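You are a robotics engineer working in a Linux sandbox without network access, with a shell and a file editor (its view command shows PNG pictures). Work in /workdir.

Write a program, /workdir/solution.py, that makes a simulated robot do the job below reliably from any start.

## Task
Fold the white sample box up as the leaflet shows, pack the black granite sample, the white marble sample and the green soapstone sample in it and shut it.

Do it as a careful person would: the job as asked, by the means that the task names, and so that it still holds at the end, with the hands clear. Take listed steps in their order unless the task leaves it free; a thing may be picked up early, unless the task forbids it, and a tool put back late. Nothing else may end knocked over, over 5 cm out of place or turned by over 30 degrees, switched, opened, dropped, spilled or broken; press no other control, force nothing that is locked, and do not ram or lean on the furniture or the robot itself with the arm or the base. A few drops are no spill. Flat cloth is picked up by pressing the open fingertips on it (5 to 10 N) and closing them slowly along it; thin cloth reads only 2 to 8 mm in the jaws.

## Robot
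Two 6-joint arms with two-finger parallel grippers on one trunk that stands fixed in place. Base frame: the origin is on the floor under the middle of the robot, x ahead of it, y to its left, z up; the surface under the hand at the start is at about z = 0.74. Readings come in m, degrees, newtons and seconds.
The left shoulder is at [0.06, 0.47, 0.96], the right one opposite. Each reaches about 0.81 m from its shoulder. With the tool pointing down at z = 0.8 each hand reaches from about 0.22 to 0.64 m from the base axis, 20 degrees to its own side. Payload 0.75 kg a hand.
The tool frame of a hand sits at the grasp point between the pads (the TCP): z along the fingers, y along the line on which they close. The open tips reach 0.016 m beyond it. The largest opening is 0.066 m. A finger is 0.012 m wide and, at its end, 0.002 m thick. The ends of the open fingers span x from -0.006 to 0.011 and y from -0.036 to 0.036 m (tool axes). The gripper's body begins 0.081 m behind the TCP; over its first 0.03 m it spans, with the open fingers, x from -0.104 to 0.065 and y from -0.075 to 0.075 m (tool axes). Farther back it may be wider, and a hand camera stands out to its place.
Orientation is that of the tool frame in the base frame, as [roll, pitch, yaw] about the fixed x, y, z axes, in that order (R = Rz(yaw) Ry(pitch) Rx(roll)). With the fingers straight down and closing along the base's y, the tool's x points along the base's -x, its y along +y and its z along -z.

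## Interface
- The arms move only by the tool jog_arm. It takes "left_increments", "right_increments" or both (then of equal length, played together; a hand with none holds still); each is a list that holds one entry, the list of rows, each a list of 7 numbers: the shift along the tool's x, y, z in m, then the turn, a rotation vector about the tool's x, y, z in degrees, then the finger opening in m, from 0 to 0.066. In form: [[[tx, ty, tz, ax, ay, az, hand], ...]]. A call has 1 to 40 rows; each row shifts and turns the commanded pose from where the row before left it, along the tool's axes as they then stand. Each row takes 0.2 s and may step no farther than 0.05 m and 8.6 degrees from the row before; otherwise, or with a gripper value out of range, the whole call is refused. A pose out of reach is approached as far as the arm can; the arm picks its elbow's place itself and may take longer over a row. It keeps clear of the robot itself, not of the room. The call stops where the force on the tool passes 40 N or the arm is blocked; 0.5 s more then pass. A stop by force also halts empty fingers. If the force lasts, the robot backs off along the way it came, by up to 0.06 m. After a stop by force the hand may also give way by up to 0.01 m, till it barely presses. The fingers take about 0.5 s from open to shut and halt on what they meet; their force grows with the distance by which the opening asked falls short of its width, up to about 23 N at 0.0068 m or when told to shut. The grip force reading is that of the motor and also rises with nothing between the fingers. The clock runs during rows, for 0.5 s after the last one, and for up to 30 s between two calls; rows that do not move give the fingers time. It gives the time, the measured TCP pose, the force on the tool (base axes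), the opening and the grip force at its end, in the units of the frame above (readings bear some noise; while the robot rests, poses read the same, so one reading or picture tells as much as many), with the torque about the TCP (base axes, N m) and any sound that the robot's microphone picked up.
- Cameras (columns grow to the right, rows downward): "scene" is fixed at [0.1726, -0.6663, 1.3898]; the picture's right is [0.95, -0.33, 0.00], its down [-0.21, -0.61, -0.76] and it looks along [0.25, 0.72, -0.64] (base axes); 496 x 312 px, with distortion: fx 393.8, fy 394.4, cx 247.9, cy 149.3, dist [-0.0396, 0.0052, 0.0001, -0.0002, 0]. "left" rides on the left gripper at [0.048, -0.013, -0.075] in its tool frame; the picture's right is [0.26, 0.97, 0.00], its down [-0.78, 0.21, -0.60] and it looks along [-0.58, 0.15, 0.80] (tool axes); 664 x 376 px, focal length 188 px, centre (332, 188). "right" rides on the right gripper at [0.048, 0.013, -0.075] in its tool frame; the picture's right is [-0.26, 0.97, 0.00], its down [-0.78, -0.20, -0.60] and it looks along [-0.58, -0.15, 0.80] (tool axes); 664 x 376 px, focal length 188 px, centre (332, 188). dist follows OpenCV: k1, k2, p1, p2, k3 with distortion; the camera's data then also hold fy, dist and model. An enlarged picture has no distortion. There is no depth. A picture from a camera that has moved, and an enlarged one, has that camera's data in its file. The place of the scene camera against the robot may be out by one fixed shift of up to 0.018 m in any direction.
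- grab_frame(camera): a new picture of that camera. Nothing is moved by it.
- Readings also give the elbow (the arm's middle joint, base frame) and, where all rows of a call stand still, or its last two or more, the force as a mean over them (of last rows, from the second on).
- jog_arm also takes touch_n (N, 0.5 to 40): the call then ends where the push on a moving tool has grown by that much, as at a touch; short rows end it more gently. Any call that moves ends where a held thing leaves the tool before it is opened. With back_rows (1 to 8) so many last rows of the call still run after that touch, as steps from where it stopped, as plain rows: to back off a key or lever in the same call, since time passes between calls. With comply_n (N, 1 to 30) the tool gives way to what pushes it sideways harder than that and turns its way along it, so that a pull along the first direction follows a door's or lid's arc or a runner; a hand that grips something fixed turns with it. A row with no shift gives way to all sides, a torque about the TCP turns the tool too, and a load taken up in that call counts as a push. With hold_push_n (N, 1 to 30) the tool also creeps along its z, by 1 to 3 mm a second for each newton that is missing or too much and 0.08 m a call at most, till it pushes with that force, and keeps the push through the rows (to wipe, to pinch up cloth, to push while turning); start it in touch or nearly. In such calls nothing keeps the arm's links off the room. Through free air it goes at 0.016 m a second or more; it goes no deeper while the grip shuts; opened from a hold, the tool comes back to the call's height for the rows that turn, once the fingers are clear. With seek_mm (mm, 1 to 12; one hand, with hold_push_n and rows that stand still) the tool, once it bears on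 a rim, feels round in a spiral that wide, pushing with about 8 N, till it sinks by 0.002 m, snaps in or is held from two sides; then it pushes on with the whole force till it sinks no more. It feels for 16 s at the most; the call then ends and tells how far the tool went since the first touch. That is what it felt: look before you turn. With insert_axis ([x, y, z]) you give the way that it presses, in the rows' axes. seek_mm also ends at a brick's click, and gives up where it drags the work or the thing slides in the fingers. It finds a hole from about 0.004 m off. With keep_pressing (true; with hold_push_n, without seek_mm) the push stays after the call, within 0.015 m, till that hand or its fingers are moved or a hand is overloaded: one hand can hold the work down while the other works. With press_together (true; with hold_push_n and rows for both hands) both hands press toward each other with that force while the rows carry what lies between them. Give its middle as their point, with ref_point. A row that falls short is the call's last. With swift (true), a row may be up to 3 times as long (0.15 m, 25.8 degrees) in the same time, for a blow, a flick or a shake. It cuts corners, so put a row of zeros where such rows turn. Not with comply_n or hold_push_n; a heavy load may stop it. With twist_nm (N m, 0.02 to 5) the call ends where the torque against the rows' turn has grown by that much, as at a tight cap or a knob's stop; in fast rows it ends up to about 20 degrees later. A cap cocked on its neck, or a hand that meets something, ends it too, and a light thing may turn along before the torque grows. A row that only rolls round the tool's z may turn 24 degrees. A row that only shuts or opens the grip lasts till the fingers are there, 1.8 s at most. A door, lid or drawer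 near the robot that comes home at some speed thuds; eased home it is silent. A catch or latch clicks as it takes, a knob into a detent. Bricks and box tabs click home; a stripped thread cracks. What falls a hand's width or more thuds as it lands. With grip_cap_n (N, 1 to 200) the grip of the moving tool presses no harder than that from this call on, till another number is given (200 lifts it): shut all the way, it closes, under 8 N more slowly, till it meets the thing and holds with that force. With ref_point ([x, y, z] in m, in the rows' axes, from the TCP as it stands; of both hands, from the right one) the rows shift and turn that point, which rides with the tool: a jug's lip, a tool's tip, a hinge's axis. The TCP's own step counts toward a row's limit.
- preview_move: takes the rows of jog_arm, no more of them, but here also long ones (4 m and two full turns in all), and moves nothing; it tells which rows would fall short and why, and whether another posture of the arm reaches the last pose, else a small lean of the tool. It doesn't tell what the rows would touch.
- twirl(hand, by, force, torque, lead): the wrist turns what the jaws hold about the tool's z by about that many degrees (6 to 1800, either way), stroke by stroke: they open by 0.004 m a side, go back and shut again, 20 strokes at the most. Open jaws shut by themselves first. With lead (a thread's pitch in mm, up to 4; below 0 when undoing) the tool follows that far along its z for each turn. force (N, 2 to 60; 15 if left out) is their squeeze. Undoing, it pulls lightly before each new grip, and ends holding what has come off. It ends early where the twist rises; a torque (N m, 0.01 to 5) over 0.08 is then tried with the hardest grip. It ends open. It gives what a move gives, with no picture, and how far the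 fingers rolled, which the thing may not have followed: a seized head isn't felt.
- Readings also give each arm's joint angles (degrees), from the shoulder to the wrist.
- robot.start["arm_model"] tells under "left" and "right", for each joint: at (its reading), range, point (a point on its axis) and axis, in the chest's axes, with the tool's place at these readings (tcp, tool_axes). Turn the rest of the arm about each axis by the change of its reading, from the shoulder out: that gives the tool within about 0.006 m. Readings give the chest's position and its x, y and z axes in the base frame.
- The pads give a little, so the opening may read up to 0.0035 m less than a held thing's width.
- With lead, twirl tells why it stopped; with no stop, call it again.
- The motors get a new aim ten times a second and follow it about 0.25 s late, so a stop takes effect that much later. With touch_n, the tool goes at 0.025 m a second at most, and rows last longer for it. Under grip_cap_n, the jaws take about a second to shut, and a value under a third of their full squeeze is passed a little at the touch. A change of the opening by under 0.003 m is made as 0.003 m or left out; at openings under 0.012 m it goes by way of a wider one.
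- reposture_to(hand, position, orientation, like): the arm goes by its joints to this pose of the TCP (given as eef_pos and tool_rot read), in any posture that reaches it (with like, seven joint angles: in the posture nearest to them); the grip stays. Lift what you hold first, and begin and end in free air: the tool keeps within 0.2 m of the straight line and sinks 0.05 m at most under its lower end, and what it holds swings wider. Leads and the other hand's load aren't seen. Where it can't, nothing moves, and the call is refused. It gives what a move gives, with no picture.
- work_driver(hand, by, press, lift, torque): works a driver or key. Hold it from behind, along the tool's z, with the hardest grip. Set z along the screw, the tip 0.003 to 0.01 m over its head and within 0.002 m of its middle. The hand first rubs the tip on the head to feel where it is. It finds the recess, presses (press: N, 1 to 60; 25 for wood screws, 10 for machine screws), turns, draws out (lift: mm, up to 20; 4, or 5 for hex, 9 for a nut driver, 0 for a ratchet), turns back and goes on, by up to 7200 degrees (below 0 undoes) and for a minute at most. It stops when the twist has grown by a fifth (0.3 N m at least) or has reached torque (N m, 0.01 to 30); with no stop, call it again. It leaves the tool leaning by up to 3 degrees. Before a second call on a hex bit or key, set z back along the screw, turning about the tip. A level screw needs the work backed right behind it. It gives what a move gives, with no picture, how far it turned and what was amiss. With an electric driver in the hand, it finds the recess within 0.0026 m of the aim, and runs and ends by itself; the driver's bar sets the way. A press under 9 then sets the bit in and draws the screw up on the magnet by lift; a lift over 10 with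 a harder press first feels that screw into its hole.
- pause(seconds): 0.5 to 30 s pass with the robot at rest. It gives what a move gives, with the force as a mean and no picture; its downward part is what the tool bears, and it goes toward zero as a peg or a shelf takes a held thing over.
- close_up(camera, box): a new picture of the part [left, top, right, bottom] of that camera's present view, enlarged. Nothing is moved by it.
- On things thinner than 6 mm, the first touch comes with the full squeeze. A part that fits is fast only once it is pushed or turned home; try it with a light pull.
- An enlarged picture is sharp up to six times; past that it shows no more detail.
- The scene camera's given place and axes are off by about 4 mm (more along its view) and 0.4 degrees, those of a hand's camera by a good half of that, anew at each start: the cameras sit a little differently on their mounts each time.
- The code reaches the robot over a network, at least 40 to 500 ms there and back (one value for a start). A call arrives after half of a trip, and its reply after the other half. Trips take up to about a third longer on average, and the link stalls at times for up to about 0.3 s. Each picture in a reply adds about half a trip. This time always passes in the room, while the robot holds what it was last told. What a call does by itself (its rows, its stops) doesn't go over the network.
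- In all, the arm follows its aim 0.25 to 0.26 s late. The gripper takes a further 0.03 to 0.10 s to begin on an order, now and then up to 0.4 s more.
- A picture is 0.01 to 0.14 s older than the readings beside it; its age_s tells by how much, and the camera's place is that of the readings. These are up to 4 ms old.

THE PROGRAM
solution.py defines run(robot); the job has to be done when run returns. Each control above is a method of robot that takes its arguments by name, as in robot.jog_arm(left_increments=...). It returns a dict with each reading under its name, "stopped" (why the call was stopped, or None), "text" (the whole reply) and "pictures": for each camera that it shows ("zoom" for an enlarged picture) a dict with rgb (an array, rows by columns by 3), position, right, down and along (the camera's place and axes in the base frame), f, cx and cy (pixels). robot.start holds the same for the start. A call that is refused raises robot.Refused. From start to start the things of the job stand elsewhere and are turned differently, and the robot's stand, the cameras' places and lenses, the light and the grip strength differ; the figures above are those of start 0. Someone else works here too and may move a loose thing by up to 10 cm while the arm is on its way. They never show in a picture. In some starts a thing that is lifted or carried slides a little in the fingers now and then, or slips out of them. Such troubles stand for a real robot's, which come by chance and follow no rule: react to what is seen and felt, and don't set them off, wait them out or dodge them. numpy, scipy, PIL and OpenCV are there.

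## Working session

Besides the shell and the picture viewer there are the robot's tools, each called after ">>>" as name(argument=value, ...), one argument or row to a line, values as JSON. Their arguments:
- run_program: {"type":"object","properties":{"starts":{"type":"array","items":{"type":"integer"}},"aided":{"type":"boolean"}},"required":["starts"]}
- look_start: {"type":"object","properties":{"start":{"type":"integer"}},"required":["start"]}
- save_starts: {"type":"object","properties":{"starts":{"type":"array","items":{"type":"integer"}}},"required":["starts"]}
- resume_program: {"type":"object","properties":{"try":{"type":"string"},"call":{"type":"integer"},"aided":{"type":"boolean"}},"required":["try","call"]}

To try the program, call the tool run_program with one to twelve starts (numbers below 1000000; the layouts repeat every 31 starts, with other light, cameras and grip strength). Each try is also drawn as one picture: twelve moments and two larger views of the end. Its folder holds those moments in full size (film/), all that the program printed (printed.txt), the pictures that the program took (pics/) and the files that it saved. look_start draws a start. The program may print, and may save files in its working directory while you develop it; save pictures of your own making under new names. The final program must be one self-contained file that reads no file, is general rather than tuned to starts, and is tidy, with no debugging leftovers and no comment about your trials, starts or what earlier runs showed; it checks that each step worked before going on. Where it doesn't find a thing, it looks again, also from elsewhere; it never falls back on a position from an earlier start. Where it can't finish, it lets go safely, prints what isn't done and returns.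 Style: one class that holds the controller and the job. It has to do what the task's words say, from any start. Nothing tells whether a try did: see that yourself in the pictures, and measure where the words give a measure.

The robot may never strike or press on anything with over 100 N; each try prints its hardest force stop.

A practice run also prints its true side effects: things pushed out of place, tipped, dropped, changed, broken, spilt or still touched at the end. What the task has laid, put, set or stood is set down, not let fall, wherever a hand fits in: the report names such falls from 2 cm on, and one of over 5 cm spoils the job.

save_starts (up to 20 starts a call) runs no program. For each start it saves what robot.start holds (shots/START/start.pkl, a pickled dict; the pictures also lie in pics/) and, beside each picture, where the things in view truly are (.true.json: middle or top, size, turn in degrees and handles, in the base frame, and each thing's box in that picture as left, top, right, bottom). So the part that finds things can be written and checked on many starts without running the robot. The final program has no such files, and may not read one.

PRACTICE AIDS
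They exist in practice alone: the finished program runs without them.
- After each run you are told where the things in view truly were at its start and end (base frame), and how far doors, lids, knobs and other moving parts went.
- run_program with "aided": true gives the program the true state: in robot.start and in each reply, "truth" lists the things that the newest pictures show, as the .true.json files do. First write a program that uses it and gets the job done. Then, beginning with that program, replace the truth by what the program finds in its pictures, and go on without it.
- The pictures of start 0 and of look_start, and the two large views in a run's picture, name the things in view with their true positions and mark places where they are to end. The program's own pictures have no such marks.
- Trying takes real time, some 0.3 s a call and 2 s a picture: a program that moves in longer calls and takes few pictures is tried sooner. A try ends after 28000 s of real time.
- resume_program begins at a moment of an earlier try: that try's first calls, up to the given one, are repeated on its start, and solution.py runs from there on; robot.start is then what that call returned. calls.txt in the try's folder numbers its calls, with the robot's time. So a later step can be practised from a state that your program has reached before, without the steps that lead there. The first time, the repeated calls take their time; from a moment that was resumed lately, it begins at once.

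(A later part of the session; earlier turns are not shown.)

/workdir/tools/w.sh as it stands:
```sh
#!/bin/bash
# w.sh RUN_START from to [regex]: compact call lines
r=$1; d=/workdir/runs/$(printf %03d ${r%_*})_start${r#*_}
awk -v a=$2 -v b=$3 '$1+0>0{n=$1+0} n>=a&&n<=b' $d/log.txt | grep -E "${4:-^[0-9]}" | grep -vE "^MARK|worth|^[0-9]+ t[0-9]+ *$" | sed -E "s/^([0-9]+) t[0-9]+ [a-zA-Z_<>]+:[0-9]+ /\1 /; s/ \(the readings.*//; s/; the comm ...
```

```bash
cd /workdir && cat src/00_head.py src/10_arm.py
```

```text
"""Folds a roll-end mailer box from its flat blank, packs three stone samples in it and shuts it."""

import collections
import contextlib
import itertools

import cv2
import numpy as np
from scipy.ndimage import uniform_filter
from scipy.spatial import ConvexHull
from scipy.spatial.transform import Rotation

MM = 0.001
DEG = np.pi / 180
TABLE = 0.74
CARD = 3 * MM
STONE = np.array([75, 50, 18]) * MM
STONE_WEIGHT = 1.8
STONES = {"black": "black granite sample", "white": "white marble sample", "green": "green soapstone sample"}
LEAFLET, LEAFLET_SLOPE = np.array([0.42, 0.297]), 63 * DEG
HANDS = ("left", "right")
OTHER = {"left": "right", "right": "left"}
EX, EY, EZ = np.eye(3)
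DOWN = np.diag([-1.0, 1.0, -1.0])

# The arms: links, joint stiffness (N m / rad) and the half width of each joint's friction band.
MIRROR = {"left": -1.0, "right": 1.0}
UPPER_ARM, UPPER_ARM_BEND, FOREARM, WRIST_TO_TCP = 0.30585, 11.23 * DEG, 0.3, 0.1998
JOINTS = [0, 1, 3, 4, 5, 6]
STIFFNESS = np.array([72.0, 280.0, 230.0, 52.0, 52.0, 22.0])
FRICTION_BAND = np.array([0.3, 0.7, 0.45, 0.2, 0.15, 0.3]) * DEG
OPEN = 0.066
TIP = np.array([4.5, 0.0, 16.0]) * MM
MOUNT = {"left": ([47.7, -12.65, -75.0], [-31.16, -24.0, 72.44]),
         "right": ([47.7, 12.65, -75.0], [-25.68, -33.39, 100.79])}

# The shape of a hand in its tool frame, in mm: blocks by their corners, and a finger by its
# half width and its thickness at several distances from its end. The robot's own body is a slab,
# and walls may stand at the ends of the table.
HAND_BLOCKS = (((-20, -75, -106), (30, 75, -76)), ((30, -34, -95), (65, 34, -69)),
               ((-106, -22, -145), (-20, 22, -97)), ((-32, -36, -220), (36, 36, -100)))
FINGER = ((0, 5, 2), (20, 12, 10), (40, 19, 19), (58, 28, 25), (74, 30, 25))
BODY_FRONT, BODY_TOP, TABLE_END = 0.185, 0.87, 0.63

# The blank in mm, lying flat: x along the box, y toward the lid. R is the side at +x, L the side at -x.
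# Each panel: parent, a point of its crease, the crease's axis, its outline and which edges of that are not cut.
PANELS = {
    "base": (None, (0, 0), (1, 0), [(-111.5, -71.5), (111.5, -71.5), (111.5, 71.5), (-111.5, 71.5)], (0, 1, 2, 3)),
    "front": ("base", (0, -71.5), (-1, 0),
              [(-111.5, -71.5), (111.5, -71.5), (113, -76), (113, -116.5), (-113, -116.5), (-113, -76)], (0, 3)),
    "top": ("front", (0, -116.5), (-1, 0),
            [(-108.6, -116.5), (108.6, -116.5), (108.6, -123.4), (-108.6, -123.4)], (0, 2)),
    "inner": ("top", (0, -123.4), (-1, 0),
              [(-108.6, -123.4), (108.6, -123.4), (106, -166.5), (79, -166.5), (77, -169.5), (46, -169.5),
               (44, -166.5), (-44, -166.5), (-46, -169.5), (-77, -169.5), (-79, -166.5), (-106, -166.5)], (0,)),
    "back": ("base", (0, 71.5), (1, 0), [(-111.5, 71.5), (111.5, 71.5), (111.5, 116.6), (-111.5, 116.6)], (0, 2)),
    "lid": ("back", (0, 116.6), (1, 0),
            [(-107.3, 116.6), (107.3, 116.6), (107.3, 249.8), (-107.3, 249.8)], (0, 1, 2, 3)),
    "flap": ("lid", (0, 249.8), (1, 0), [(-102.3, 249.8), (102.3, 249.8), (90.8, 286.3), (-90.8, 286.3)], (0,)),
}
for _end, _s in (("R", 1), ("L", -1)):
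    for _name, _parent, _pivot, _axis, _outline, _uncut in (
            ("side", "base", (111.5, 0), (0, -_s),
             [(111.5, 68.2), (111.5, -68.2), (156.6, -68.2), (156.6, 68.2)], (0, 1, 3)),
            ("front ear", "side" + _end, (135, -68.2), (-1, 0),
             [(114.9, -68.2), (154.8, -68.2), (154.8, -105.5), (144.8, -126), (114.9, -126)], (0,)),
            ("back ear", "side" + _end, (135, 68.2), (1, 0),
             [(114.9, 68.2), (154.8, 68.2), (154.8, 100.5), (145, 119.5), (114.9, 119.5)], (0,)),
            ("wing", "lid", (107.3, 183), (0, -_s),
             [(107.3, 242.7), (107.3, 122.5), (114.5, 124), (120.3, 128), (127, 135), (135, 147), (143.7, 163),
              (143.7, 228)], (0,))):
        PANELS[_name + _end] = (_parent, (_s * _pivot[0], _pivot[1]), _axis,
                                [(_s * x, y) for x, y in _outline], _uncut)
NAMES = list(PANELS)
SIDES, WINGS = ("sideL", "sideR"), ("wingL", "wingR")
FRONT_EARS, BACK_EARS = ("front earR", "front earL"), ("back earL", "back earR")
WIDTH = {name: width * MM for name, width in (("sideR", 45.1), ("sideL", 45.1), ("front", 45.0), ("inner", 43.1),
                                              ("wingR", 36.4), ("wingL", 36.4), ("flap", 36.5))}
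ALONG = {"sideR": (0, 25, -25, 50, -50), "sideL": (0, 25, -25, 50, -50), "inner": (0, 22, -22, 92, -92),
         "wingR": (12, 32, -8), "wingL": (-12, -32, 8), "flap": (0, 35, -35, 70, -70)}
KIND = {name: name.rstrip("LR") for name in NAMES}
FOLD_RANGE = {"side": (0, 125), "front ear": (-80, 150), "back ear": (-80, 150), "front": (0, 95), "top": (0, 100),
              "inner": (0, 115), "back": (0, 95), "lid": (0, 105), "wing": (0, 130), "flap": (0, 130)}
LOCKED = {"front": 89.5, "top": 82, "inner": 97, **dict.fromkeys(SIDES + FRONT_EARS, 89.5)}
TUCKED, SPRUNG = dict(front=89.5), dict(front=50, top=52, inner=52)
PINCH_PUSH, PINCH_BIAS, PINCH_GRIP = 23.0, 6.0, 15.0
OVERBEND = {"side": 169, "wing": 174, "flap": 135, "front ear": 158, "back ear": 146, "held ear": 178}
HOOK_DEPTH, HOOK_PUSH = 11 * MM, 5.0

# Strokes: the force that holds the card down, the roll and opening of a hooking hand, and a clearance that is ample.
HOLD_DOWN, HOOK_ROLL, HOOK_GAP, AMPLE = 22.0, -6.0, 0.045, 8 * MM
TUCK_ROLL = 4.0
DRAG_LEAD = np.array([15 * MM, 15 * MM, 6 * DEG])
LID_AJAR, LID_LEVER = 67.0, 62 * MM
BERTHS, CARRY = (-62, 0, 62), 70 * MM
MOST_TRIES = 6
BENEFIT = 800     # square millimetres of card that the likeliest outcome of a stroke is credited with

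# Where the estimated quantities lie in the state vector.
ARM_AT = {"left": 0, "right": 15}     # six joint offsets, camera shift, camera turn, shift of the stand
SHAKE_AT, BOX_AT, FOLD_AT = 30, 36, 39
STATE_SIZE = FOLD_AT + len(NAMES)

Route = collections.namedtuple("Route", "cost length room stops poses")


class Trouble(Exception):
    """A step cannot be done as things stand."""


class Upset(Trouble):
    """A stroke went wrong, but may be tried again after a new look."""


def turn(vector):
    """The rotation matrix of a rotation vector."""
    return cv2.Rodrigues(np.array(vector, float))[0]


def turn_vector(matrix):
    return Rotation.from_matrix(matrix).as_rotvec()


def frame(axes=np.eye(3), origin=(0, 0, 0)):
    pose = np.eye(4)
    pose[:3, :3], pose[:3, 3] = axes, origin
    return pose


def raised(poses, height):
    poses = np.array(poses)
    poses[..., 2, 3] += height
    return poses


def carry(pose, points):
    """Points given in a frame, in that frame's parent."""
    return np.asarray(points) @ pose[:3, :3].T + pose[:3, 3]


def unit(vector):
    return np.asarray(vector, float) / (np.linalg.norm(vector, axis=-1, keepdims=True) + 1e-12)


def between(a, b, share):
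    """The pose a share of the way from a to b."""
    return frame(a[:3, :3] @ turn(share * turn_vector(a[:3, :3].T @ b[:3, :3])),
                 a[:3, 3] + share * (b[:3, 3] - a[:3, 3]))


def cuboid(low, high):
    return np.array(list(itertools.product(*zip(low, high))), float)


def thinned(points, size):
    """One of the points in each cell of a grid."""
    return points[np.unique(np.round(points / size), axis=0, return_index=True)[1]]


def flat_frame(x, y, yaw, z=TABLE):
    return frame(turn(EZ * yaw), (x, y, z))


def climb(score, start, steps, halvings):
    """A pattern search for the nearest summit of a function: its place and its height."""
    best, top = np.array(start, float), score(start)
    for scale in 0.5 ** np.arange(halvings + 1):
        moved = True
        while moved:
            moved = False
            for step in scale * np.vstack([np.diag(steps), -np.diag(steps)]):
                value = score(best + step)
                if value > top:
                    best, top, moved = best + step, value, True
    return best, top


def sample(image, pixels, border=cv2.BORDER_REPLICATE):
    return cv2.remap(image, pixels[..., 0].astype("f4"), pixels[..., 1].astype("f4"), cv2.INTER_LINEAR,
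                     borderMode=border)


class Job:
    """The controller of both arms, the estimate of the box, and the steps of the job."""

    def __init__(self, robot):
        self.robot = robot
        start = robot.start
        self.shoulder = {h: np.array(start["arm_model"][h]["point"][1]) + start["chest position"] for h in HANDS}
        self.limits = np.array(start["arm_model"]["left"]["range"])[JOINTS] * DEG
        self.state = np.zeros(STATE_SIZE)
        arm = [1.5 * DEG] * 6 + [3 * MM] * 3 + [0.3 * DEG] * 3 + [1 * MM] * 3
        self.cov = np.diag(np.square(2 * arm + [0] * (STATE_SIZE - SHAKE_AT)))
        self.joints, self.reply, self.clicks = {}, None, 0
        self.note(start)
        self.command = {h: self.read_pose(start, h) for h in HANDS}
        self.gap = {h: OPEN for h in HANDS}
        self.heading = {h: np.zeros(6) for h in HANDS}
        self.goal = {h: self.joints[h].copy() for h in HANDS}
        self.load = {h: np.zeros(6) for h in HANDS}
        self.band = {h: np.c_[np.zeros(6), FRICTION_BAND] for h in HANDS}
        self.band_cov = {h: np.array([np.diag([(0.4 * DEG) ** 2, (0.4 * w) ** 2]) for w in FRICTION_BAND])
                         for h in HANDS}
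        self.seen_at = {h: self.joints[h].copy() for h in HANDS}
        self.edges, self.skin, self.corners = self.model_edges(), self.model_skin(), self.model_corners()
        corners = self.hand_corners(OPEN)
        corners = corners[corners[:, 2] < -0.02]
        self.hull = corners[ConvexHull(corners).vertices]
        self.wood = {h: self.wood_tint(start["pictures"][h]) for h in HANDS}
        self.blind = {h: self.finger_mask(self.prepare(h, start["pictures"][h])) for h in HANDS}
        self.leaflet, self.stones, self.packed = None, {}, {}
        self.holding, self.first_x, self.cramped = None, None, []
        self.dice, self.whim = np.random.default_rng(0), 0.0

    # ---------------------------------------------------------------- the arms

    def chain(self, hand, q):
        """The tool's pose at these joint angles, with a point on each joint's axis and the axis."""
        s = MIRROR[hand]
        waist = turn(EZ * s * q[0])
        fore = waist @ turn(EY * (q[1] + q[2] - np.pi / 2))
        rolled = fore @ turn(EX * s * q[3])
        last = rolled @ turn(EY * q[4]) @ turn(EX * s * q[5])
        shoulder = self.shoulder[hand]
        elbow = shoulder + UPPER_ARM * (waist @ turn(EY * (q[1] + UPPER_ARM_BEND)))[:, 2]
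        wrist = elbow + FOREARM * fore[:, 0]
        pose = frame(np.c_[-last[:, 2], last[:, 1], last[:, 0]], wrist + WRIST_TO_TCP * last[:, 0])
        return (pose, np.array([shoulder, shoulder, elbow, wrist, wrist, wrist]),
                np.array([s * EZ, waist[:, 1], waist[:, 1], s * fore[:, 0], rolled[:, 1], s * last[:, 0]]))

    def solve(self, hand, poses):
        """The joint angles of one or many tool poses, and by how much they keep inside the joints' ranges."""
        s = MIRROR[hand]
        wrist = poses[..., :3, 3] - WRIST_TO_TCP * poses[..., :3, 2] - self.shoulder[hand]
        azimuth = np.arctan2(wrist[..., 1], wrist[..., 0])
        out, up = np.hypot(wrist[..., 0], wrist[..., 1]), wrist[..., 2]
        span = np.hypot(out, up)
        rise = np.arctan2(up, out)
        at_shoulder = np.arccos(np.clip((span ** 2 + UPPER_ARM ** 2 - FOREARM ** 2) / (2 * span * UPPER_ARM), -1, 1))
        at_wrist = np.arccos(np.clip((span ** 2 + FOREARM ** 2 - UPPER_ARM ** 2) / (2 * span * FOREARM), -1, 1))
        lean, dip = np.pi / 2 - rise - at_shoulder - UPPER_ARM_BEND, at_wrist - rise
        ca, sa, cd, sd = np.cos(azimuth), np.sin(azimuth), np.cos(dip), np.sin(dip)
        fore = np.stack([np.stack([ca * cd, sa * cd, -sd], -1), np.stack([-sa, ca, 0 * ca], -1),
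                         np.stack([ca * sd, sa * sd, cd], -1)], -2)
        m = fore @ poses[..., :3, :3]
        q = np.stack([s * azimuth, lean, dip - lean + np.pi / 2, s * np.arctan2(m[..., 1, 2], -m[..., 2, 2]),
                      np.arccos(np.clip(m[..., 0, 2], -1, 1)), s * np.arctan2(m[..., 0, 1], -m[..., 0, 0])], -1)
        room = np.minimum(q - self.limits[:, 0], self.limits[:, 1] - q).min(-1)
        return q, np.minimum(room, np.minimum(at_shoulder + at_wrist - 12 * DEG, q[..., 4] - 12 * DEG))

    @staticmethod
    def read_pose(reply, hand):
        return frame(Rotation.from_euler("xyz", reply[hand + "_tool_rot"], degrees=True).as_matrix(),
                     reply[hand + "_eef_pos"])

    def note(self, reply):
        self.reply = reply
        self.clicks += reply.get("text", "").partition("heard:")[2].partition("\n")[0].count("click")
        for hand in HANDS:
            self.joints[hand] = self.solve(hand, self.read_pose(reply, hand))[0]

    def true_chain(self, hand, q=None):
        """As chain, for the joint readings q, corrected by what the pictures have shown."""
        own = self.state[ARM_AT[hand]:]
        pose, points, axes = self.chain(hand, (self.joints[hand] if q is None else q) + own[:6])
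        pose[:3, 3] += own[12:15]
        return pose, points + own[12:15], axes

    def tool(self, hand):
        return self.true_chain(hand)[0]

    def readings_for(self, hand, poses):
        """The joint readings at which the tool truly has these poses, and the room left in the joints."""
        own = self.state[ARM_AT[hand]:]
        shifted = np.array(poses)
        shifted[..., :3, 3] -= own[12:15]
        q, room = self.solve(hand, shifted)
        return q - own[:6], room

    def tip_height(self, hand):
        return carry(self.tool(hand), TIP)[2] - TABLE

    def force(self, hand):
        return np.array(self.reply[hand + "_wrist_force"])

    def opening(self, hand):
        return self.reply[hand + "_finger_gap"]

    def grips(self, hand):
        return self.opening(hand) > 0.5 * MM and self.reply[hand + "_grip_force"] > 3

    def waypoints(self, hand, poses, step, push=None, gap=None, at=TIP):
        """Joint goals, joint loads and openings, one per row, along true poses; the last rows are short.

        push (a force) and gap are given once, or once for each pose.
        """
        pushes = np.broadcast_to(np.zeros(3) if push is None else push, (len(poses), 3))
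        gaps = np.broadcast_to(self.gap[hand] if gap is None else gap, len(poses))
        here, path, along = self.true_chain(hand, self.goal[hand])[0], [], []
        for k, pose in enumerate(poses):
            swing = np.linalg.norm(turn_vector(here[:3, :3].T @ pose[:3, :3]))
            length = max(np.linalg.norm(pose[:3, 3] - here[:3, 3]), swing * min(0.22, step / (2.5 * DEG)))
            count = int(np.ceil(max(length / step, swing / (6.5 * DEG), 1e-3)))
            shares = list(np.arange(1, count + 1) / count)
            if k == len(poses) - 1 and length / count > 6 * MM:
                shares[-1:] = [1 - 0.4 / count, 1 - 0.1 / count, 1]
            path += [between(here, pose, share) for share in shares]
            along += [k - 1 + share for share in shares]
            here = pose
        q, room = self.readings_for(hand, np.array(path))
        q = np.unwrap(np.vstack([self.goal[hand], q]), axis=0)
        within = q.clip(*self.limits.T)
        if max(-room.min(), np.abs(q - within).max()) > 8 * DEG or np.abs(np.diff(q, axis=0)).max() > 60 * DEG:
            raise Upset(f"the {hand} hand cannot reach along its way")
        keys, points = np.arange(len(poses)), []
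        for angles, place in zip(within[1:], along):
            pose, centres, axes = self.chain(hand, angles)
            force = [np.interp(place, keys, column) for column in pushes.T]
            points.append((angles, np.cross(axes, carry(pose, at) - centres) @ force / STIFFNESS,
                           np.interp(place, keys, gaps), np.array(force)))
        return points

    def rows_for(self, hand, points):
        """Rows that lead each joint by its friction band and load, so that it arrives at its goal."""
        rows, last = [], np.where(self.load[hand] == 0, self.joints[hand], self.goal[hand])
        for q, load, gap, *_ in points:
            moved = np.abs(q - last) > 0.04 * DEG
            self.heading[hand] = np.where(moved, np.sign(q - last), self.heading[hand])
            last = np.where(moved, q, last)
            lead = self.band[hand][:, 0] + self.heading[hand] * self.band[hand][:, 1]
            wanted = np.clip(q + lead + load, self.limits[:, 0] + DEG, self.limits[:, 1] - DEG)
            pose, before = self.chain(hand, wanted)[0], self.command[hand]
            count = int(np.ceil(max(np.linalg.norm(pose[:3, 3] - before[:3, 3]) / 0.048, 1e-3,
                                    np.linalg.norm(turn_vector(before[:3, :3].T @ pose[:3, :3])) / (8.4 * DEG))))
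            for k in range(count):
                after = between(before, pose, (k + 1) / count)
                step = np.linalg.inv(self.command[hand]) @ after
                rows.append([*map(float, step[:3, 3]), *map(float, turn_vector(step[:3, :3]) / DEG), float(gap)])
                self.command[hand] = after
            self.goal[hand], self.load[hand], self.gap[hand] = q, load, gap
        return rows

    def play(self, rows, **options):
        """Sends rows for one or both hands. If they are cut short, the commands start afresh from the readings."""
        length = max(len(r) for r in rows.values())
        rows = {h: r + [[0.0] * 6 + r[-1][6:]] * (length - len(r)) for h, r in rows.items()}
        for first in range(0, length, 40):
            reply = self.robot.jog_arm(**{h + "_increments": [r[first:first + 40]] for h, r in rows.items()},
                                       **options)
            self.note(reply)
            if reply["stopped"] or "out of reach" in reply["text"]:
                for hand in HANDS if reply["stopped"] else rows:
                    self.command[hand], self.goal[hand] = self.read_pose(reply, hand), self.joints[hand].copy()
                    self.load[hand] = np.zeros(6)
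                raise Upset("a move was stopped")

    def learn_friction(self, hand, before):
        """After a move through free air: how far each moving joint came to rest behind its command."""
        trail = self.solve(hand, self.command[hand])[0] - self.joints[hand]
        travel = self.joints[hand] - before
        for j in range(6):
            cov = self.band_cov[hand][j]
            cov[0, 0] += (0.004 * np.linalg.norm(travel[1:5])) ** 2 + (0.03 * DEG) ** 2
            if travel[j] * self.heading[hand][j] > 0.15 * DEG:
                row = np.array([1.0, self.heading[hand][j]])
                gain = cov @ row / (row @ cov @ row + (0.15 * DEG) ** 2)
                self.band[hand][j] += gain * np.clip(trail[j] - row @ self.band[hand][j], -DEG, DEG)
                self.band[hand][j, 1] = max(self.band[hand][j, 1], 0.0)
                cov -= np.outer(gain, row @ cov)

    def move(self, hand, poses, step=0.03, gap=None, push=None, free=False, at=TIP, **options):
        """Takes the tool along true poses. push is a force for the tips to exert; free says that nothing is touched."""
        self.move_both({hand: poses}, step, {hand: gap}, {hand: push}, free, at, **options)

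    def move_both(self, paths, step=0.03, gaps=None, pushes=None, free=False, at=TIP, **options):
        before = dict(self.joints)
        points = {h: self.waypoints(h, np.reshape(p, (-1, 4, 4)), step, (pushes or {}).get(h), (gaps or {}).get(h), at)
                  for h, p in paths.items()}
        rows = {hand: self.rows_for(hand, points[hand]) for hand in paths}
        self.play(rows, **options)
        for hand in paths if free else ():
            self.learn_friction(hand, before[hand])

    def sweep_through(self, hand, poses, pushes, step, gaps=None, at=TIP):
        """Takes the tool along a stroke, and lets the soft arm catch up every few poses."""
        for k in range(0, len(poses), 3):
            self.move(hand, poses[k:k + 3], step, None if gaps is None else gaps[k:k + 3], pushes[k:k + 3], at=at)

    def miss(self, hand, pose):
        """From where the tips would be in this pose to where they are."""
        return carry(self.tool(hand), TIP) - carry(pose, TIP)

    def settle(self, hand, pose, within=1 * MM):
        """Brings the tips exactly to a pose in free air."""
        for _ in range(3):
            if np.linalg.norm(self.miss(hand, pose)) < within:
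                break
            self.move(hand, pose, 0.006, free=True)

    def set_gap(self, hand, gap, **options):
        self.gap[hand] = gap
        self.play({hand: [[0.0] * 6 + [float(gap)]]}, **options)
```

```bash
cd /workdir && cat src/35_look.py src/60_job.py
```

```text
    # ---------------------------------------------------------------- looking

    def viewpoint(self, hand, targets, faces, obstacles, unlike):
        """A pose in which a hand's camera sees most of some points, past its own fingers and the other arm.

        faces tell for each point from where it is best seen, and by their length how much it counts.
        """
        weights, steps = np.linalg.norm(faces, axis=1) / np.linalg.norm(faces, axis=1).sum(), np.arange(-0.12, 0.121, 0.06)
        floor = max(TABLE, obstacles[:, 2].max(initial=0) - 0.06)
        eyes = np.array(list(itertools.product(steps, steps, (0.19, 0.24, 0.3)))) + np.r_[(weights @ targets)[:2], floor]
        sights, blockers = targets - eyes[:, None], self.others(hand) - eyes[:, None]
        distance, along = np.linalg.norm(sights, axis=-1), unit(sights) @ blockers.transpose(0, 2, 1)
        blocked = (along > 0) & (along < distance[..., None]) & (np.sum(blockers ** 2, -1)[:, None] - along ** 2 < 0.02 ** 2)
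        facing = np.interp(-np.sum(unit(sights) * unit(faces), -1), (-0.5, -0.1, 0.1, 0.45), (0.8, 0.2, 0.2, 1))
        worth = weights * ~blocked.any(2) * np.minimum(1, np.sqrt(0.22 / distance)) * facing
        axes, mount, blind = self.attitudes(45, 15), self.mount(hand), self.blind[hand]
        poses = self.poses_at(eyes[:, None], axes, mount[:3, 3])
        q, slack = self.readings_for(hand, poses)
        at_eye, at_axes = np.nonzero(slack > 6 * DEG)
        local = sights[at_eye].astype("f4") @ (axes @ mount[:3, :3]).astype("f4")[at_axes]
        pixels = local[..., :2] / np.maximum(local[..., 2:], 5 * MM) * 0.53 * blind.shape[0] + np.array(blind.shape[::-1]) / 2
        clear = sample((~blind).view("u1"), pixels, cv2.BORDER_CONSTANT)
        poses, q = poses[at_eye, at_axes], q[at_eye, at_axes]
        merit = np.sum(worth[at_eye] * clear, 1) - 0.02 * np.abs(q - self.goal[hand]).sum(1) - 0.1 * (1 + poses[:, 2, 2])
        for pose in unlike:
            merit -= 0.3 * (np.linalg.norm(poses[:, :3, 3] - pose[:3, 3], axis=1) < 0.1)
            merit -= 0.3 * (poses[:, :3, 0] @ pose[:3, 0] > 0.6)
        for part in np.array_split(np.argsort(-merit), 1 + len(merit) // 400):
            free = self.room(hand, poses[part], OPEN, (), np.vstack([obstacles, self.others(hand)])) > 8 * MM
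            if free.any():
                return poses[part[free.argmax()]]
        raise Trouble(f"the {hand} hand has no room to look from")

    def look_over(self, hand, targets, faces, obstacles, seen_from):
        """Takes a picture of some points from a place other than those in seen_from, and adds the place to these."""
        other = OTHER[hand]
        busy = self.holding is not None and self.holding[0] == other or self.holds_stone(other)
        if not busy and np.linalg.norm(self.tool(other)[:2, 3] - targets[:, :2].mean(0)) < 0.2:
            self.park(other)
        seen_from.append(self.viewpoint(hand, targets, faces, obstacles, seen_from))
        self.travel(hand, seen_from[-1], OPEN)
        return self.take(hand)

    def confirm(self, view, guess=None, widest=28, least=0):
        """Corrects the estimate by a picture, provided that the picture shows the box as it is thought to be.

        Returns None if it does not, and otherwise the panels that are not quite where they were looked for.
        """
        state, cov = self.state.copy(), self.cov.copy()
        shows, fitting = self.observe(view, guess, widest)
        if np.count_nonzero(shows & fitting) < max(least, 0.6 * np.count_nonzero(shows) - 6):
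            self.state, self.cov = state, cov
            return None
        self.take_contents_along()
        shown, fitted = (np.bincount(self.edges[0][which], minlength=len(NAMES)) for which in (shows, shows & fitting))
        return [name for k, name in enumerate(NAMES) if name in self.loose() and fitted[k] < 0.5 * shown[k] - 4]

    def locked(self):
        """The panels that the tabs hold fast, with their angles."""
        return LOCKED if self.clicks >= 2 else {}

    def loose(self):
        """The panels that have been bent and are not locked, with their angles."""
        return {name: self.fold(name) for name in NAMES if abs(self.fold(name)) > 4 and name not in self.locked()}

    def fit_box(self, view, outcomes, places=None, strict=True):
        """Searches a picture for the box and refines what is found. Tells whether the result fits the picture."""
        state, cov = self.state.copy(), self.cov.copy()
        for last in (False, True):
            place, folds = self.search_box(view, outcomes, places)
            log("   found", place / (MM, MM, DEG), {n: round(a) for n, a in folds.items()})
            for name, angle in folds.items():
                self.expect(name, angle, 3)
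            shift = place - self.state[BOX_AT:BOX_AT + 3]
            if places is not None:
                self.doubt_box(np.linalg.norm(shift[:2]), shift[2])
            guess = self.state.copy()
            guess[BOX_AT:BOX_AT + 3] = place
            amiss = self.confirm(view, guess, 12, least=50)
            log("   amiss", amiss)
            if amiss == [] or amiss and last and not strict:
                return True
            self.state, self.cov = state.copy(), cov.copy()
            loose = {name: self.fold(name) for name in amiss or self.loose() if name not in ("top", "inner")}
            outcomes = [{**loose, **folds} for folds in outcomes]
        return False

    def survey(self, hand, *outcomes, moved=False, seen_from=None):
        """Looks at the box from above and brings its place and its folds up to date.

        outcomes give the folds that a stroke has changed, with the angles that it may have left them at.
        """
        outcomes = [{name: folds[name] for name in folds if name not in self.locked()} for folds in outcomes] or [{}]
        seen_from = [] if seen_from is None else seen_from
        for name in self.loose():
            self.cov[(FOLD_AT + NAMES.index(name),) * 2] += (1.5 * DEG) ** 2
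        for name, angle in {**outcomes[0], **self.locked()}.items():
            self.expect(name, angle, 10 if name in outcomes[0] else 0.3)
        self.doubt_box(3 * MM, 1 * DEG)
        for attempt in range(6):
            poses = self.panel_poses()
            parts = [carry(poses[name], np.c_[PANELS[name][3], np.zeros(len(PANELS[name][3]))] * MM) for name in NAMES]
            faces = [poses[name][:3, 2] * (1 + 12 * (name in outcomes[0]) / (len(outcomes[0]) or 1)) / len(part)
                     for name, part in zip(NAMES, parts) for _ in part]
            obstacles = np.vstack([self.card_points(folds) for folds in outcomes])
            view = self.look_over(hand, np.vstack(parts), np.array(faces), obstacles, seen_from)
            around = np.array(list(itertools.product(range(-2, 3), repeat=3))) * (0.05, 0.05, 15 * DEG)
            if not moved and self.fit_box(view, outcomes, strict=attempt == 0):
                return
            if self.fit_box(view, outcomes, self.state[BOX_AT:BOX_AT + 3] + around, strict=attempt == 0):
                return
            if attempt:
                self.let_go()
            if attempt % 2 and not self.holds_stone(OTHER[hand]):
                hand = OTHER[hand]
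        raise Trouble("the box cannot be made out")

    @contextlib.contextmanager
    def stroke_by(self, hand, *outcomes):
        """Frames a stroke: whether it runs to its end or is stopped, a look then tells which outcome it had."""
        outcomes, before = list(outcomes), {name: self.fold(name) for name in outcomes[0]}
        try:
            yield outcomes
        except Upset:
            log("UPSET in stroke")
            self.free_hands()
            outcomes.append(before)
        self.survey(hand, *outcomes)

    def spot_stone(self, view, name, reach=None):
        """Brings a stone's pose up to date from a picture. Tells whether the picture shows it.

        With a reach, it is sought only so far from where it is thought to be.
        """
        last = self.stones.get(name)
        pose = self.search_stone(view, name, *(() if reach is None else (last[:3, 3], reach)))
        if pose is not None:
            self.stones[name] = pose if last is None or pose[:3, 0] @ last[:3, 0] > 0 else pose @ frame(turn(EZ * np.pi))
        return pose is not None

    def find_stone(self, name):
        """Looks for a stone, first about where it was last seen and then all over the table."""
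        known, seen_from = name in self.stones, []
        spots = [(0.42, 0.35), (0.42, -0.3), (0.42, 0.05), (0.55, 0.42), (0.32, 0.45), (0.52, -0.4), (0.32, -0.4)]
        spots = sorted(spots, key=lambda spot: spot[1] > -0.1) if name == "green" else spots
        self.let_go()
        for x, y in ([self.stones[name][:2, 3]] * 3 if known else []) + spots:
            patch = np.array(list(itertools.product(*[np.linspace(-0.1, 0.1, 5)] * 2, [0.0]))) + (x, y, TABLE)
            view = self.look_over("left" if y > 0.05 else "right", patch, 0 * patch + EZ, self.card_points(), seen_from)
            self.confirm(view)
            if self.spot_stone(view, name) or known and self.spot_stone(view, name, 0.06):
                return
        raise Trouble(f"the {STONES[name]} is nowhere to be seen")

    def find_everything(self):
        """Finds the blank, the leaflet and the stones, and learns where the hands and their cameras truly are."""
        for hand in HANDS:
            self.adjust(self.prepare(hand, self.robot.start["pictures"][hand]), self.finger_points, self.measure_fingers, (14, 8, 4, 3))
        places = np.array(list(itertools.product(np.arange(0.28, 0.55, 0.06), np.arange(-0.14, 0.3, 0.06), np.arange(0, 360, 20) * DEG)))
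        for lookouts in (dict(right=(0.3, -0.08), left=(0.32, 0.3)), dict(right=(0.36, -0.25), left=(0.34, 0.12)),
                         dict(left=(0.36, 0.4), right=(0.38, 0.05))):
            for hand, (x, y) in lookouts.items():
                self.travel(hand, frame(turn(EY * 12 * DEG) @ DOWN, (x, y, 1.03)), OPEN)
            views = [self.take(hand) for hand in sorted(HANDS, key=lambda h: abs(lookouts[h][1] - 0.05))]
            for k, (spread, value) in enumerate(zip((0.3, 0.3, 5), (0.4, 0.05, np.pi))):
                self.doubt(BOX_AT + k, spread, value)
            for k, value in enumerate(self.search_box(views[0], places=places)[0]):
                self.doubt(BOX_AT + k, (0.05, 0.05, 0.2)[k], value)
            if self.confirm(views[0], widest=40, least=100) is not None:
                self.confirm(views[1], widest=40)
                break
        else:
            raise Trouble("the blank is nowhere to be seen")

        def find_others():
            self.leaflet = self.search_leaflet(views)
            for name in STONES:
                any(self.spot_stone(view, name) for view in sorted(views, key=lambda v: (v["hand"] == "left") == (name == "green")))

        find_others()
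        for hand in HANDS:
            seen_from = []
            for _ in range(2):
                self.survey(hand, seen_from=seen_from)
        find_others()
        for name in STONES:
            if name not in self.stones:
                self.find_stone(name)
        self.first_x = self.state[BOX_AT]

    # ---------------------------------------------------------------- the job

    def work(self, *tasks):
        """Takes steps toward the first task that is not done, until all are.

        A task is what it is for, a test that is given the number of steps taken toward it, and the step, likewise.
        """
        taken = collections.Counter()
        while todo := [task for task in tasks if not task[1](taken[task[0]])]:
            what, _, step = todo[0]
            if taken[what] == MOST_TRIES:
                raise Trouble(f"failed to {what}")
            log("==", what, taken[what])
            self.cramped, self.whim = self.cramped if taken[what] else [], 2 * MM * min(taken[what], 2)
            try:
                step(taken[what])
            except Upset as upset:
                log("UPSET", upset)
                self.recover()
            taken[what] += 1

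    def folding(self, name, least, step, gauge=None):
        """The task of folding a panel until it rests beyond an angle; a little less will do after repeated tries."""
        return (f"fold the {name}", lambda tries: self.fold(gauge or name) > least - 2 * max(tries - 1, 0),
                lambda _: step(name))

    def free_hands(self):
        """Sets down or lets go of whatever the hands hold, and takes them clear of the box and of each other."""
        (holder, hold), self.holding = self.holding or (None, None), None
        if holder:
            with contextlib.suppress(Trouble):
                self.move(holder, [hold] * 2, push=-0.7 * HOLD_DOWN * EZ)
        first, second = sorted(HANDS, key=lambda h: h == holder)
        for hand in (first, second, first):
            with contextlib.suppress(Trouble):
                if self.holds_stone(hand):
                    self.move(hand, raised(self.tool(hand), 6 * MM - self.tip_height(hand)), 0.005, touch_n=10)
            with contextlib.suppress(Trouble):
                self.set_gap(hand, min(OPEN, self.opening(hand) + 0.012 * self.grips(hand)), grip_cap_n=200)
                if self.tip_height(hand) < 0.085:
                    self.move(hand, raised(self.tool(hand), 0.1 - self.tip_height(hand)), 0.012)
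        for hand in HANDS:
            own, others = self.arm_points(hand), self.others(hand)
            aside = frame(origin=0.05 * unit((own.mean(0) - others.mean(0)) * (1, 1, 0))) @ self.tool(hand)
            close = np.linalg.norm(own[:, None] - others, axis=-1).min() < 0.06
            if close and self.room(hand, aside[None], self.gap[hand], self.card_points())[0] > 0:
                with contextlib.suppress(Trouble):
                    self.move(hand, aside, 0.015)

    def recover(self):
        """After a stroke went wrong: frees the hands and sees how things stand."""
        for _ in range(3):
            self.free_hands()
            for name, pose in self.stones.items():
                self.stones[name] = flat_frame(*pose[:2, 3], np.arctan2(pose[1, 0], pose[0, 0]), min(pose[2, 3], TABLE + 0.012))
            hand = min(HANDS, key=lambda h: np.linalg.norm(self.tool(h)[:2, 3] - self.box()[:2, 3]))
            with contextlib.suppress(Upset):
                return self.survey(hand)
        raise Trouble("the hands keep being stopped")

    def raise_panel(self, name):
        if self.edge_height(name) < 6 * MM:
            self.pinch(name)
        if self.edge_height(name) > 5 * MM:
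            self.hook(name)

    def raising_strokes(self, name):
        bent = dict(top=3, inner=7) if name == "inner" else {name: 12}
        return [self.supposing(bent, self.lift_stroke, name), self.pinch_stroke(name)]

    def preparing(self, strokes):
        """The task of sliding the box, once, to where the strokes that a function gives are easy."""
        return "place the box", lambda tries: tries > 0, lambda _: self.station(strokes())

    def raise_sides(self):
        def ease(name):
            return min(self.prospects(stroke, np.eye(4)[None])[0] for stroke in self.raising_strokes(name)) + self.crease(name)[0, 3]

        first, second = sorted(SIDES, key=ease, reverse=True)
        self.work(self.folding(first, 77, self.raise_panel))
        self.work(self.preparing(lambda: self.raising_strokes(second)), self.folding(second, 77, self.raise_panel))

    def fold_ears(self):
        self.work(self.preparing(lambda: [self.ear_stroke(name) for name in FRONT_EARS + BACK_EARS]),
                  *(self.folding(name, 68, self.poke) for name in FRONT_EARS + BACK_EARS))

    def lock_front(self):
        def tucked(_):
            return self.clicks > 0 or self.fold("front") > 80 and self.fold("top") + self.fold("inner") > 165

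        def click(tries):
            if tries and not self.clicks:
                self.reseat()
            self.press_tabs((0, 0, 60, -60, 0)[tries])

        self.work(self.folding("inner", 36, self.raise_panel, "front"),
                  ("tuck the inner wall down", tucked, lambda _: self.tuck()),
                  ("click the tabs home", lambda tries: tries > 0 and self.clicks >= 2 - (tries > 2), click))

    def crease_lid(self):
        self.work(*(self.folding(name, 88, self.poke) for name in BACK_EARS))
        self.work(self.preparing(lambda: [stroke for name in WINGS + ("flap",) for stroke in self.raising_strokes(name)]),
                  *(self.folding(name, 88, self.raise_panel) for name in WINGS), self.folding("flap", 40, self.raise_panel))

    def pack_stones(self):
        def closing_strokes():
            berths = zip(("green", "black", "white"), sorted(BERTHS, key=lambda berth: self.spot(berth, 0, 0)[0]))
            return [self.supposing(dict(back=17), self.lid_stroke), self.flap_stroke(),
                    self.cap_stroke(OTHER[self.lid_hand()]), *(self.grip_stroke(*pair) for pair in berths)]

        self.work(self.preparing(closing_strokes),
                  *((f"pack the {STONES[name]}", lambda _, name=name: name in self.packed,
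                     lambda _, name=name: self.pack(name)) for name in STONES))

    def shut_lid(self):
        self.work(("lift the lid", lambda _: self.fold("back") > 9, lambda _: self.lift_lid()),
                  ("shut the lid", lambda _: self.fold("back") > 80 and self.fold("back") + self.fold("lid") > 173,
                   lambda _: self.shut()))

    def stages(self):
        return [("find the things", self.find_everything), ("raise the sides", self.raise_sides),
                ("fold the ears in", self.fold_ears), ("lock the front wall", self.lock_front),
                ("fold the wings and the flap", self.crease_lid), ("pack the samples", self.pack_stones),
                ("shut the lid", self.shut_lid)]

    def run(self):
        stages = self.stages()
        try:
            while stages:
                stages[0][1]()
                del stages[0]
        except (Trouble, self.robot.Refused) as trouble:
            print(f"Not done: {', '.join(what for what, _ in stages)} ({trouble}).")
            self.free_hands()
        else:
            print("The box is folded, packed and shut.")
        for hand in HANDS:
            with contextlib.suppress(Trouble):
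                self.park(hand)
```

```bash
cd /workdir && W=190 bash tools/w.sh 57_30 212 236 | head -70
```

```text
212 set_up left 
213 clamp L tip -111,-2,8 miss 1,2,-3 F -0,13,4 g60.2 
214 clamp L tip -109,-5,10 miss 2,-1,-1 F 1,-5,0 g1.8 sideL=88.3 box 420,-52,20 
215 hold_down L tip -110,-5,9 miss 2,-1,3 F 1,-1,21 g1.8 
216 travel R tip 20,-160,80 miss -0,1,-2 F 3,1,4 g43.7 box 419,-52,20 
217 set_up right 
218 tuck R tip 20,-160,47 miss 0,2,0 F 3,1,2 g43.7 
219 follow R tip 16,-71,49 miss -4,3,-5 F -10,-9,9 g43.5 front=91.1 top=40.2 inner=32.5 sideR=84.9 feR=98.1 feL=101.1 box 419,-51,20 
220 follow R tip 21,-62,43 miss 1,-7,-1 F -13,-6,5 g50.3 top=59.2 inner=27.6 
221 follow R tip 21,-66,29 miss 1,-9,0 F -9,2,10 g45.7 front=86.5 top=89.9 inner=37.1 sideR=89.6 feR=89.4 sideL=89.5 feL=89.4 
222 follow R tip 21,-64,8 miss 1,2,1 F -9,-2,6 g35.2 front=88.6 top=96.6 inner=61.7 box 420,-52,20 
223 nudge R tip 19,-60,7 miss -1,7,0 F 14,7,-3 g28.8 inner=59.1 box 420,-54,19 
224 nudge R tip 19,-61,8 miss -1,6,0 F -13,-3,0 g23.2 top=89.6 inner=71.9 box 420,-53,19 
225 nudge R tip 19,-66,8 miss -1,1,1 F 6,3,2 g11.8 front=89.7 top=70.0 inner=107.1 box 420,-52,19 !! 2 (right hand): the held thing left the tool
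226 nudge R tip 19,-66,8 miss -1,1,1 F -8,-3,1 g8.5 inner=110.1 sideR=88.6 sideL=88.6 box 420,-52,20 
227 nudge R tip 20,-66,8 miss 0,1,2 F -7,-1,12 g8.5 box 420,-51,20 
228 nudge R tip 21,-66,8 miss 1,1,2 F -14,-5,20 g8.5 
229 nudge R tip 21,-66,8 miss 1,1,2 F -8,-2,26 g8.5 top=70.9 
230 nudge R tip 21,-66,8 miss 1,1,2 F -12,-4,11 g8.5 inner=109.1 
231 squeeze R tip 22,-51,7 miss 2,-3,1 F -15,-7,2 g64.3 top=69.8 inner=107.7 box 420,-50,20 
232 squeeze R tip 21,-51,89 miss 1,-3,-7 F -0,-0,-6 g64.3 front=51.8 top=52.0 inner=62.7 sideR=87.3 feR=85.2 feL=87.9 
233 let_go L tip -109,-4,10 miss 2,-2,1 F 3,-11,0 g1.8 box 420,-52,20 tilt1 
234 set_gap L tip -110,-4,10 miss 1,-2,1 F 2,-9,-4 g50.5 sideL=83.7 box 420,-53,20 
235 let_go L tip -111,-1,60 miss -1,0,-6 F 0,-0,-6 g50.5 
236 travel L tip 43,388,214 miss -1,-3,-0 F 6,-6,1 g50.5 
```

```bash
cd /workdir && W=190 bash tools/w.sh 57_21 205 245 | head -90
```

```text
205 hook L tip -1,-36,85 miss -1,-2,2 F 12,-5,3 g32.9 front=91.0 top=10.6 inner=18.2 feR=94.7 feL=93.0 
206 hook L tip -1,-36,85 miss -1,-2,2 F 9,-4,3 g32.9 
207 hook L tip 1,-44,114 miss 1,-4,-3 F -1,0,-4 g32.5 front=45.5 top=3.1 inner=9.9 feR=84.7 feL=80.5 
208 travel L tip 28,-75,124 miss 1,-2,1 F 12,2,1 g65.5 
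209 look_over left 
210 go 
211 let_go R tip 39,19,54 miss 1,3,-9 F -2,-7,-5 g0.0 box 455,149,158 
212 travel R tip -49,492,217 miss 2,-1,3 F -4,-7,1 g0.0 
213 travel L tip 119,-5,70 miss -2,-1,2 F 0,-1,3 g59.5 
214 set_up left 
215 slide L tip 109,-4,12 miss -2,0,1 F 8,-5,3 g59.5 
216 slide L tip 110,-4,11 miss -1,-0,0 F -1,-1,4 g1.7 sideR=89.1 feR=85.8 box 458,150,159 
217 slide L tip 106,75,12 miss -1,-2,1 F 7,-8,2 g1.7 box 419,53,145 
218 set_gap L tip 105,76,11 miss -2,-2,1 F 4,-5,3 g48.1 sideR=81.9 feR=84.8 box 419,52,145 
219 slide L tip 107,75,67 miss -0,-3,-3 F -0,-0,-5 g48.1 
220 travel L tip 31,19,116 miss 0,-1,-1 F 10,-3,0 g65.9 
221 look_over left 
222 travel L tip 238,-173,213 miss -0,0,-1 F -8,-1,1 g65.9 
223 travel R tip -112,-4,65 miss 3,-0,-3 F -0,-1,4 g59.9 
224 set_up right 
225 clamp R tip -113,-7,13 miss -2,-3,3 F 0,2,3 g59.9 
226 clamp R tip -111,-2,7 miss 1,2,-3 F -2,-6,3 g1.7 front=44.1 sideL=89.2 feL=85.9 box 420,53,145 
227 hold_down R tip -111,-2,7 miss 0,2,0 F -3,-5,25 g1.7 
228 let_go R tip -110,-2,7 miss 1,2,-2 F -4,-13,-3 g1.7 
229 set_gap R tip -110,-1,7 miss 1,3,-2 F 2,6,-0 g49.6 
230 let_go R tip -109,-0,56 miss 3,4,-10 F 0,-0,-5 g49.6 
231 travel R tip 114,-3,67 miss -1,1,-1 F -2,3,3 g59.5 
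232 set_up right 
233 clamp R tip 112,-3,8 miss 0,1,-2 F -0,7,4 g59.5 
234 clamp R tip 109,-6,11 miss -2,-2,1 F -0,3,0 g1.7 sideR=88.6 box 423,52,145 
235 hold_down R tip 108,-6,11 miss -3,-2,5 F -2,1,22 g1.7 
236 travel L tip -19,-162,79 miss 1,2,-2 F -1,-0,3 g44.1 box 423,51,145 
237 set_up left 
238 tuck L tip -20,-161,47 miss 0,3,1 F 4,2,3 g44.1 
239 follow L tip -19,-83,52 miss 1,-9,-2 F -1,-9,11 g43.3 front=90.9 top=14.0 inner=16.9 feR=96.4 feL=96.2 box 422,51,145 
240 follow L tip -21,-86,49 miss -1,-32,5 F -5,-9,8 g48.5 feR=101.4 feL=101.0 box 422,50,145 
241 follow L tip -24,-92,45 miss -4,-35,17 F 11,-4,25 g46.2 front=88.5 top=3.3 inner=10.4 feR=89.5 feL=89.5 
242 follow L tip -23,-89,47 miss -3,-34,3 F -1,-6,0 g49.0 front=90.6 top=5.2 sideR=89.5 box 420,48,144 tilt1 
243 follow L tip -22,-98,28 miss -2,-40,-0 F -4,-2,2 g45.8 front=83.1 top=6.3 inner=11.9 box 420,48,144 
244 follow L tip -24,-106,13 miss -4,-40,6 F 14,-9,9 g35.3 front=90.6 top=10.6 inner=13.9 
245 nudge L tip -24,-103,11 miss -4,-36,4 F 14,-10,4 g27.0 inner=12.6 feR=90.9 feL=90.5 
```

```bash
cd /workdir && cat tools/sum.sh; bash tools/sum.sh 57_21 205 300 | cut -c1-220 | head -90
```

```text
#!/bin/bash
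# sum.sh RUN_START [from] [to]: tasks, stops, failed looks and fixes
r=$1; d=/workdir/runs/$(printf %03d ${r%_*})_start${r#*_}
awk -v a=${2:-0} -v b=${3:-99999} '$1+0>0{n=$1+0; t=$2} n>=a&&n<=b{ if($1=="=="){printf "%s %s %s\n",n,t,$0} else if($1=="seen"){split($2,p,"/"); if(p[1]<0.72*p[2]||$0~/: -?([89]|[0-9][0-9]+)[,}]/)print} else if($1=="station"){ s=$0; gsub(/[][]/," ",s); split(s,q," "); if(q[2]!=q[5])print} else if($0~/!!|FIX|END|stone err/)print}' $d/log.txt | sed -E "s/^([0-9]+) t[0-9]+ [a-zA-Z_<>]+:[0-9]+ /\1 /; s/ \(the readings.*//; s/stopped in row [0-9]+ \(([a-z]+) hand\): the/\1/; s/on the tool passed its limit //; s/  */ /g; s/'//g" | cut -c1-170 | awk '/ == /{sub(/ == (fold )?the /," "); printf "%s%s;", (p?" ":""), $0; p=1; next} {if(p)print ""; p=0; print} END{if(p)print ""}'
209 t538 == tuck the inner wall down 0;
 station [456.4 149. 158.7] [420. 50. 145.] -3.23 2.68
 seen 21/189 v36 [81.7 58. 16.4] {front: -10, top: 45, inner: 62, sideR: 14, front earL: -6}
 seen 16/206 v36 [73.7 47.3 18. ] {front: 8, top: 43, inner: 11, sideR: 15, front earR: -92, front earL: -124, back earL: 6}
 seen 27/114 v36 [21.2 18.9 0.1] {front: -4, top: 42, inner: 66, sideR: 4, front earL: -6}
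 seen 55/150 v36 [26.3 19. -0.2] {top: 36, inner: 4, sideR: 12, front earR: -103, front earL: -126, back earL: 4}
 seen 10/179 v37 [74.3 57.9 18. ] {top: 53, inner: 46, sideR: 9, front earL: -6}
 seen 5/160 v37 [68.6 61.1 17.3] {top: 58, inner: 45, sideL: 4, front earL: -6, back earL: -8}
 seen 81/95 v37 [ 4.9 2.7 -0.2] {top: 55, inner: 45, sideR: 9, front earL: -6}
259 t666 == tuck the inner wall down 1;
 seen 70/131 v38 [ 4. 1.4 -0.2] {front: -3, top: 55, inner: 46, front earL: -6}
 seen 11/89 v39 [112.4 93.3 -0.1] {top: 55, inner: 45, sideR: 9, front earL: -6}
 seen 14/94 v39 [111.1 93.3 0.1] {top: 55, inner: 45, sideR: 9, back earR: -19, front earL: -6, back earL: 10}
 seen 136/172 v40 [ 4.7 1.4 -0.4] {top: 57, inner: 47, front earL: -6}
 seen 141/174 v40 [ 4.6 1.2 -0.4] {top: 57, inner: 47, front earL: -6}
 seen 29/35 v41 [ 6.2 3.1 -0.5] {top: 57, inner: 46, front earL: -6}
 seen 18/39 v42 [ 8.2 6.3 -1. ] {top: 56, inner: 46, sideL: -5, front earL: -8}
 seen 49/63 v43 [4.8 7.2 0. ] {top: 56, inner: 46, front earR: -3, front earL: -7}
288 nudge L tip -27,-72,11 miss -2,-7,5 F 2,1,-0 g18.6 front=71.9 top=5.6 inner=11.8 front earR=88.3 front earL=88.4 !! left held thing left the tool; the commanded pose 
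297 travel R tip 50,45,90 miss 299,-180,-124 F 8,-10,-3 g49.6 front=72.4 back=1.5 box 352,-8,125 tilt2 !! right hand out of reach, approached as far as the arm can: row 5
```

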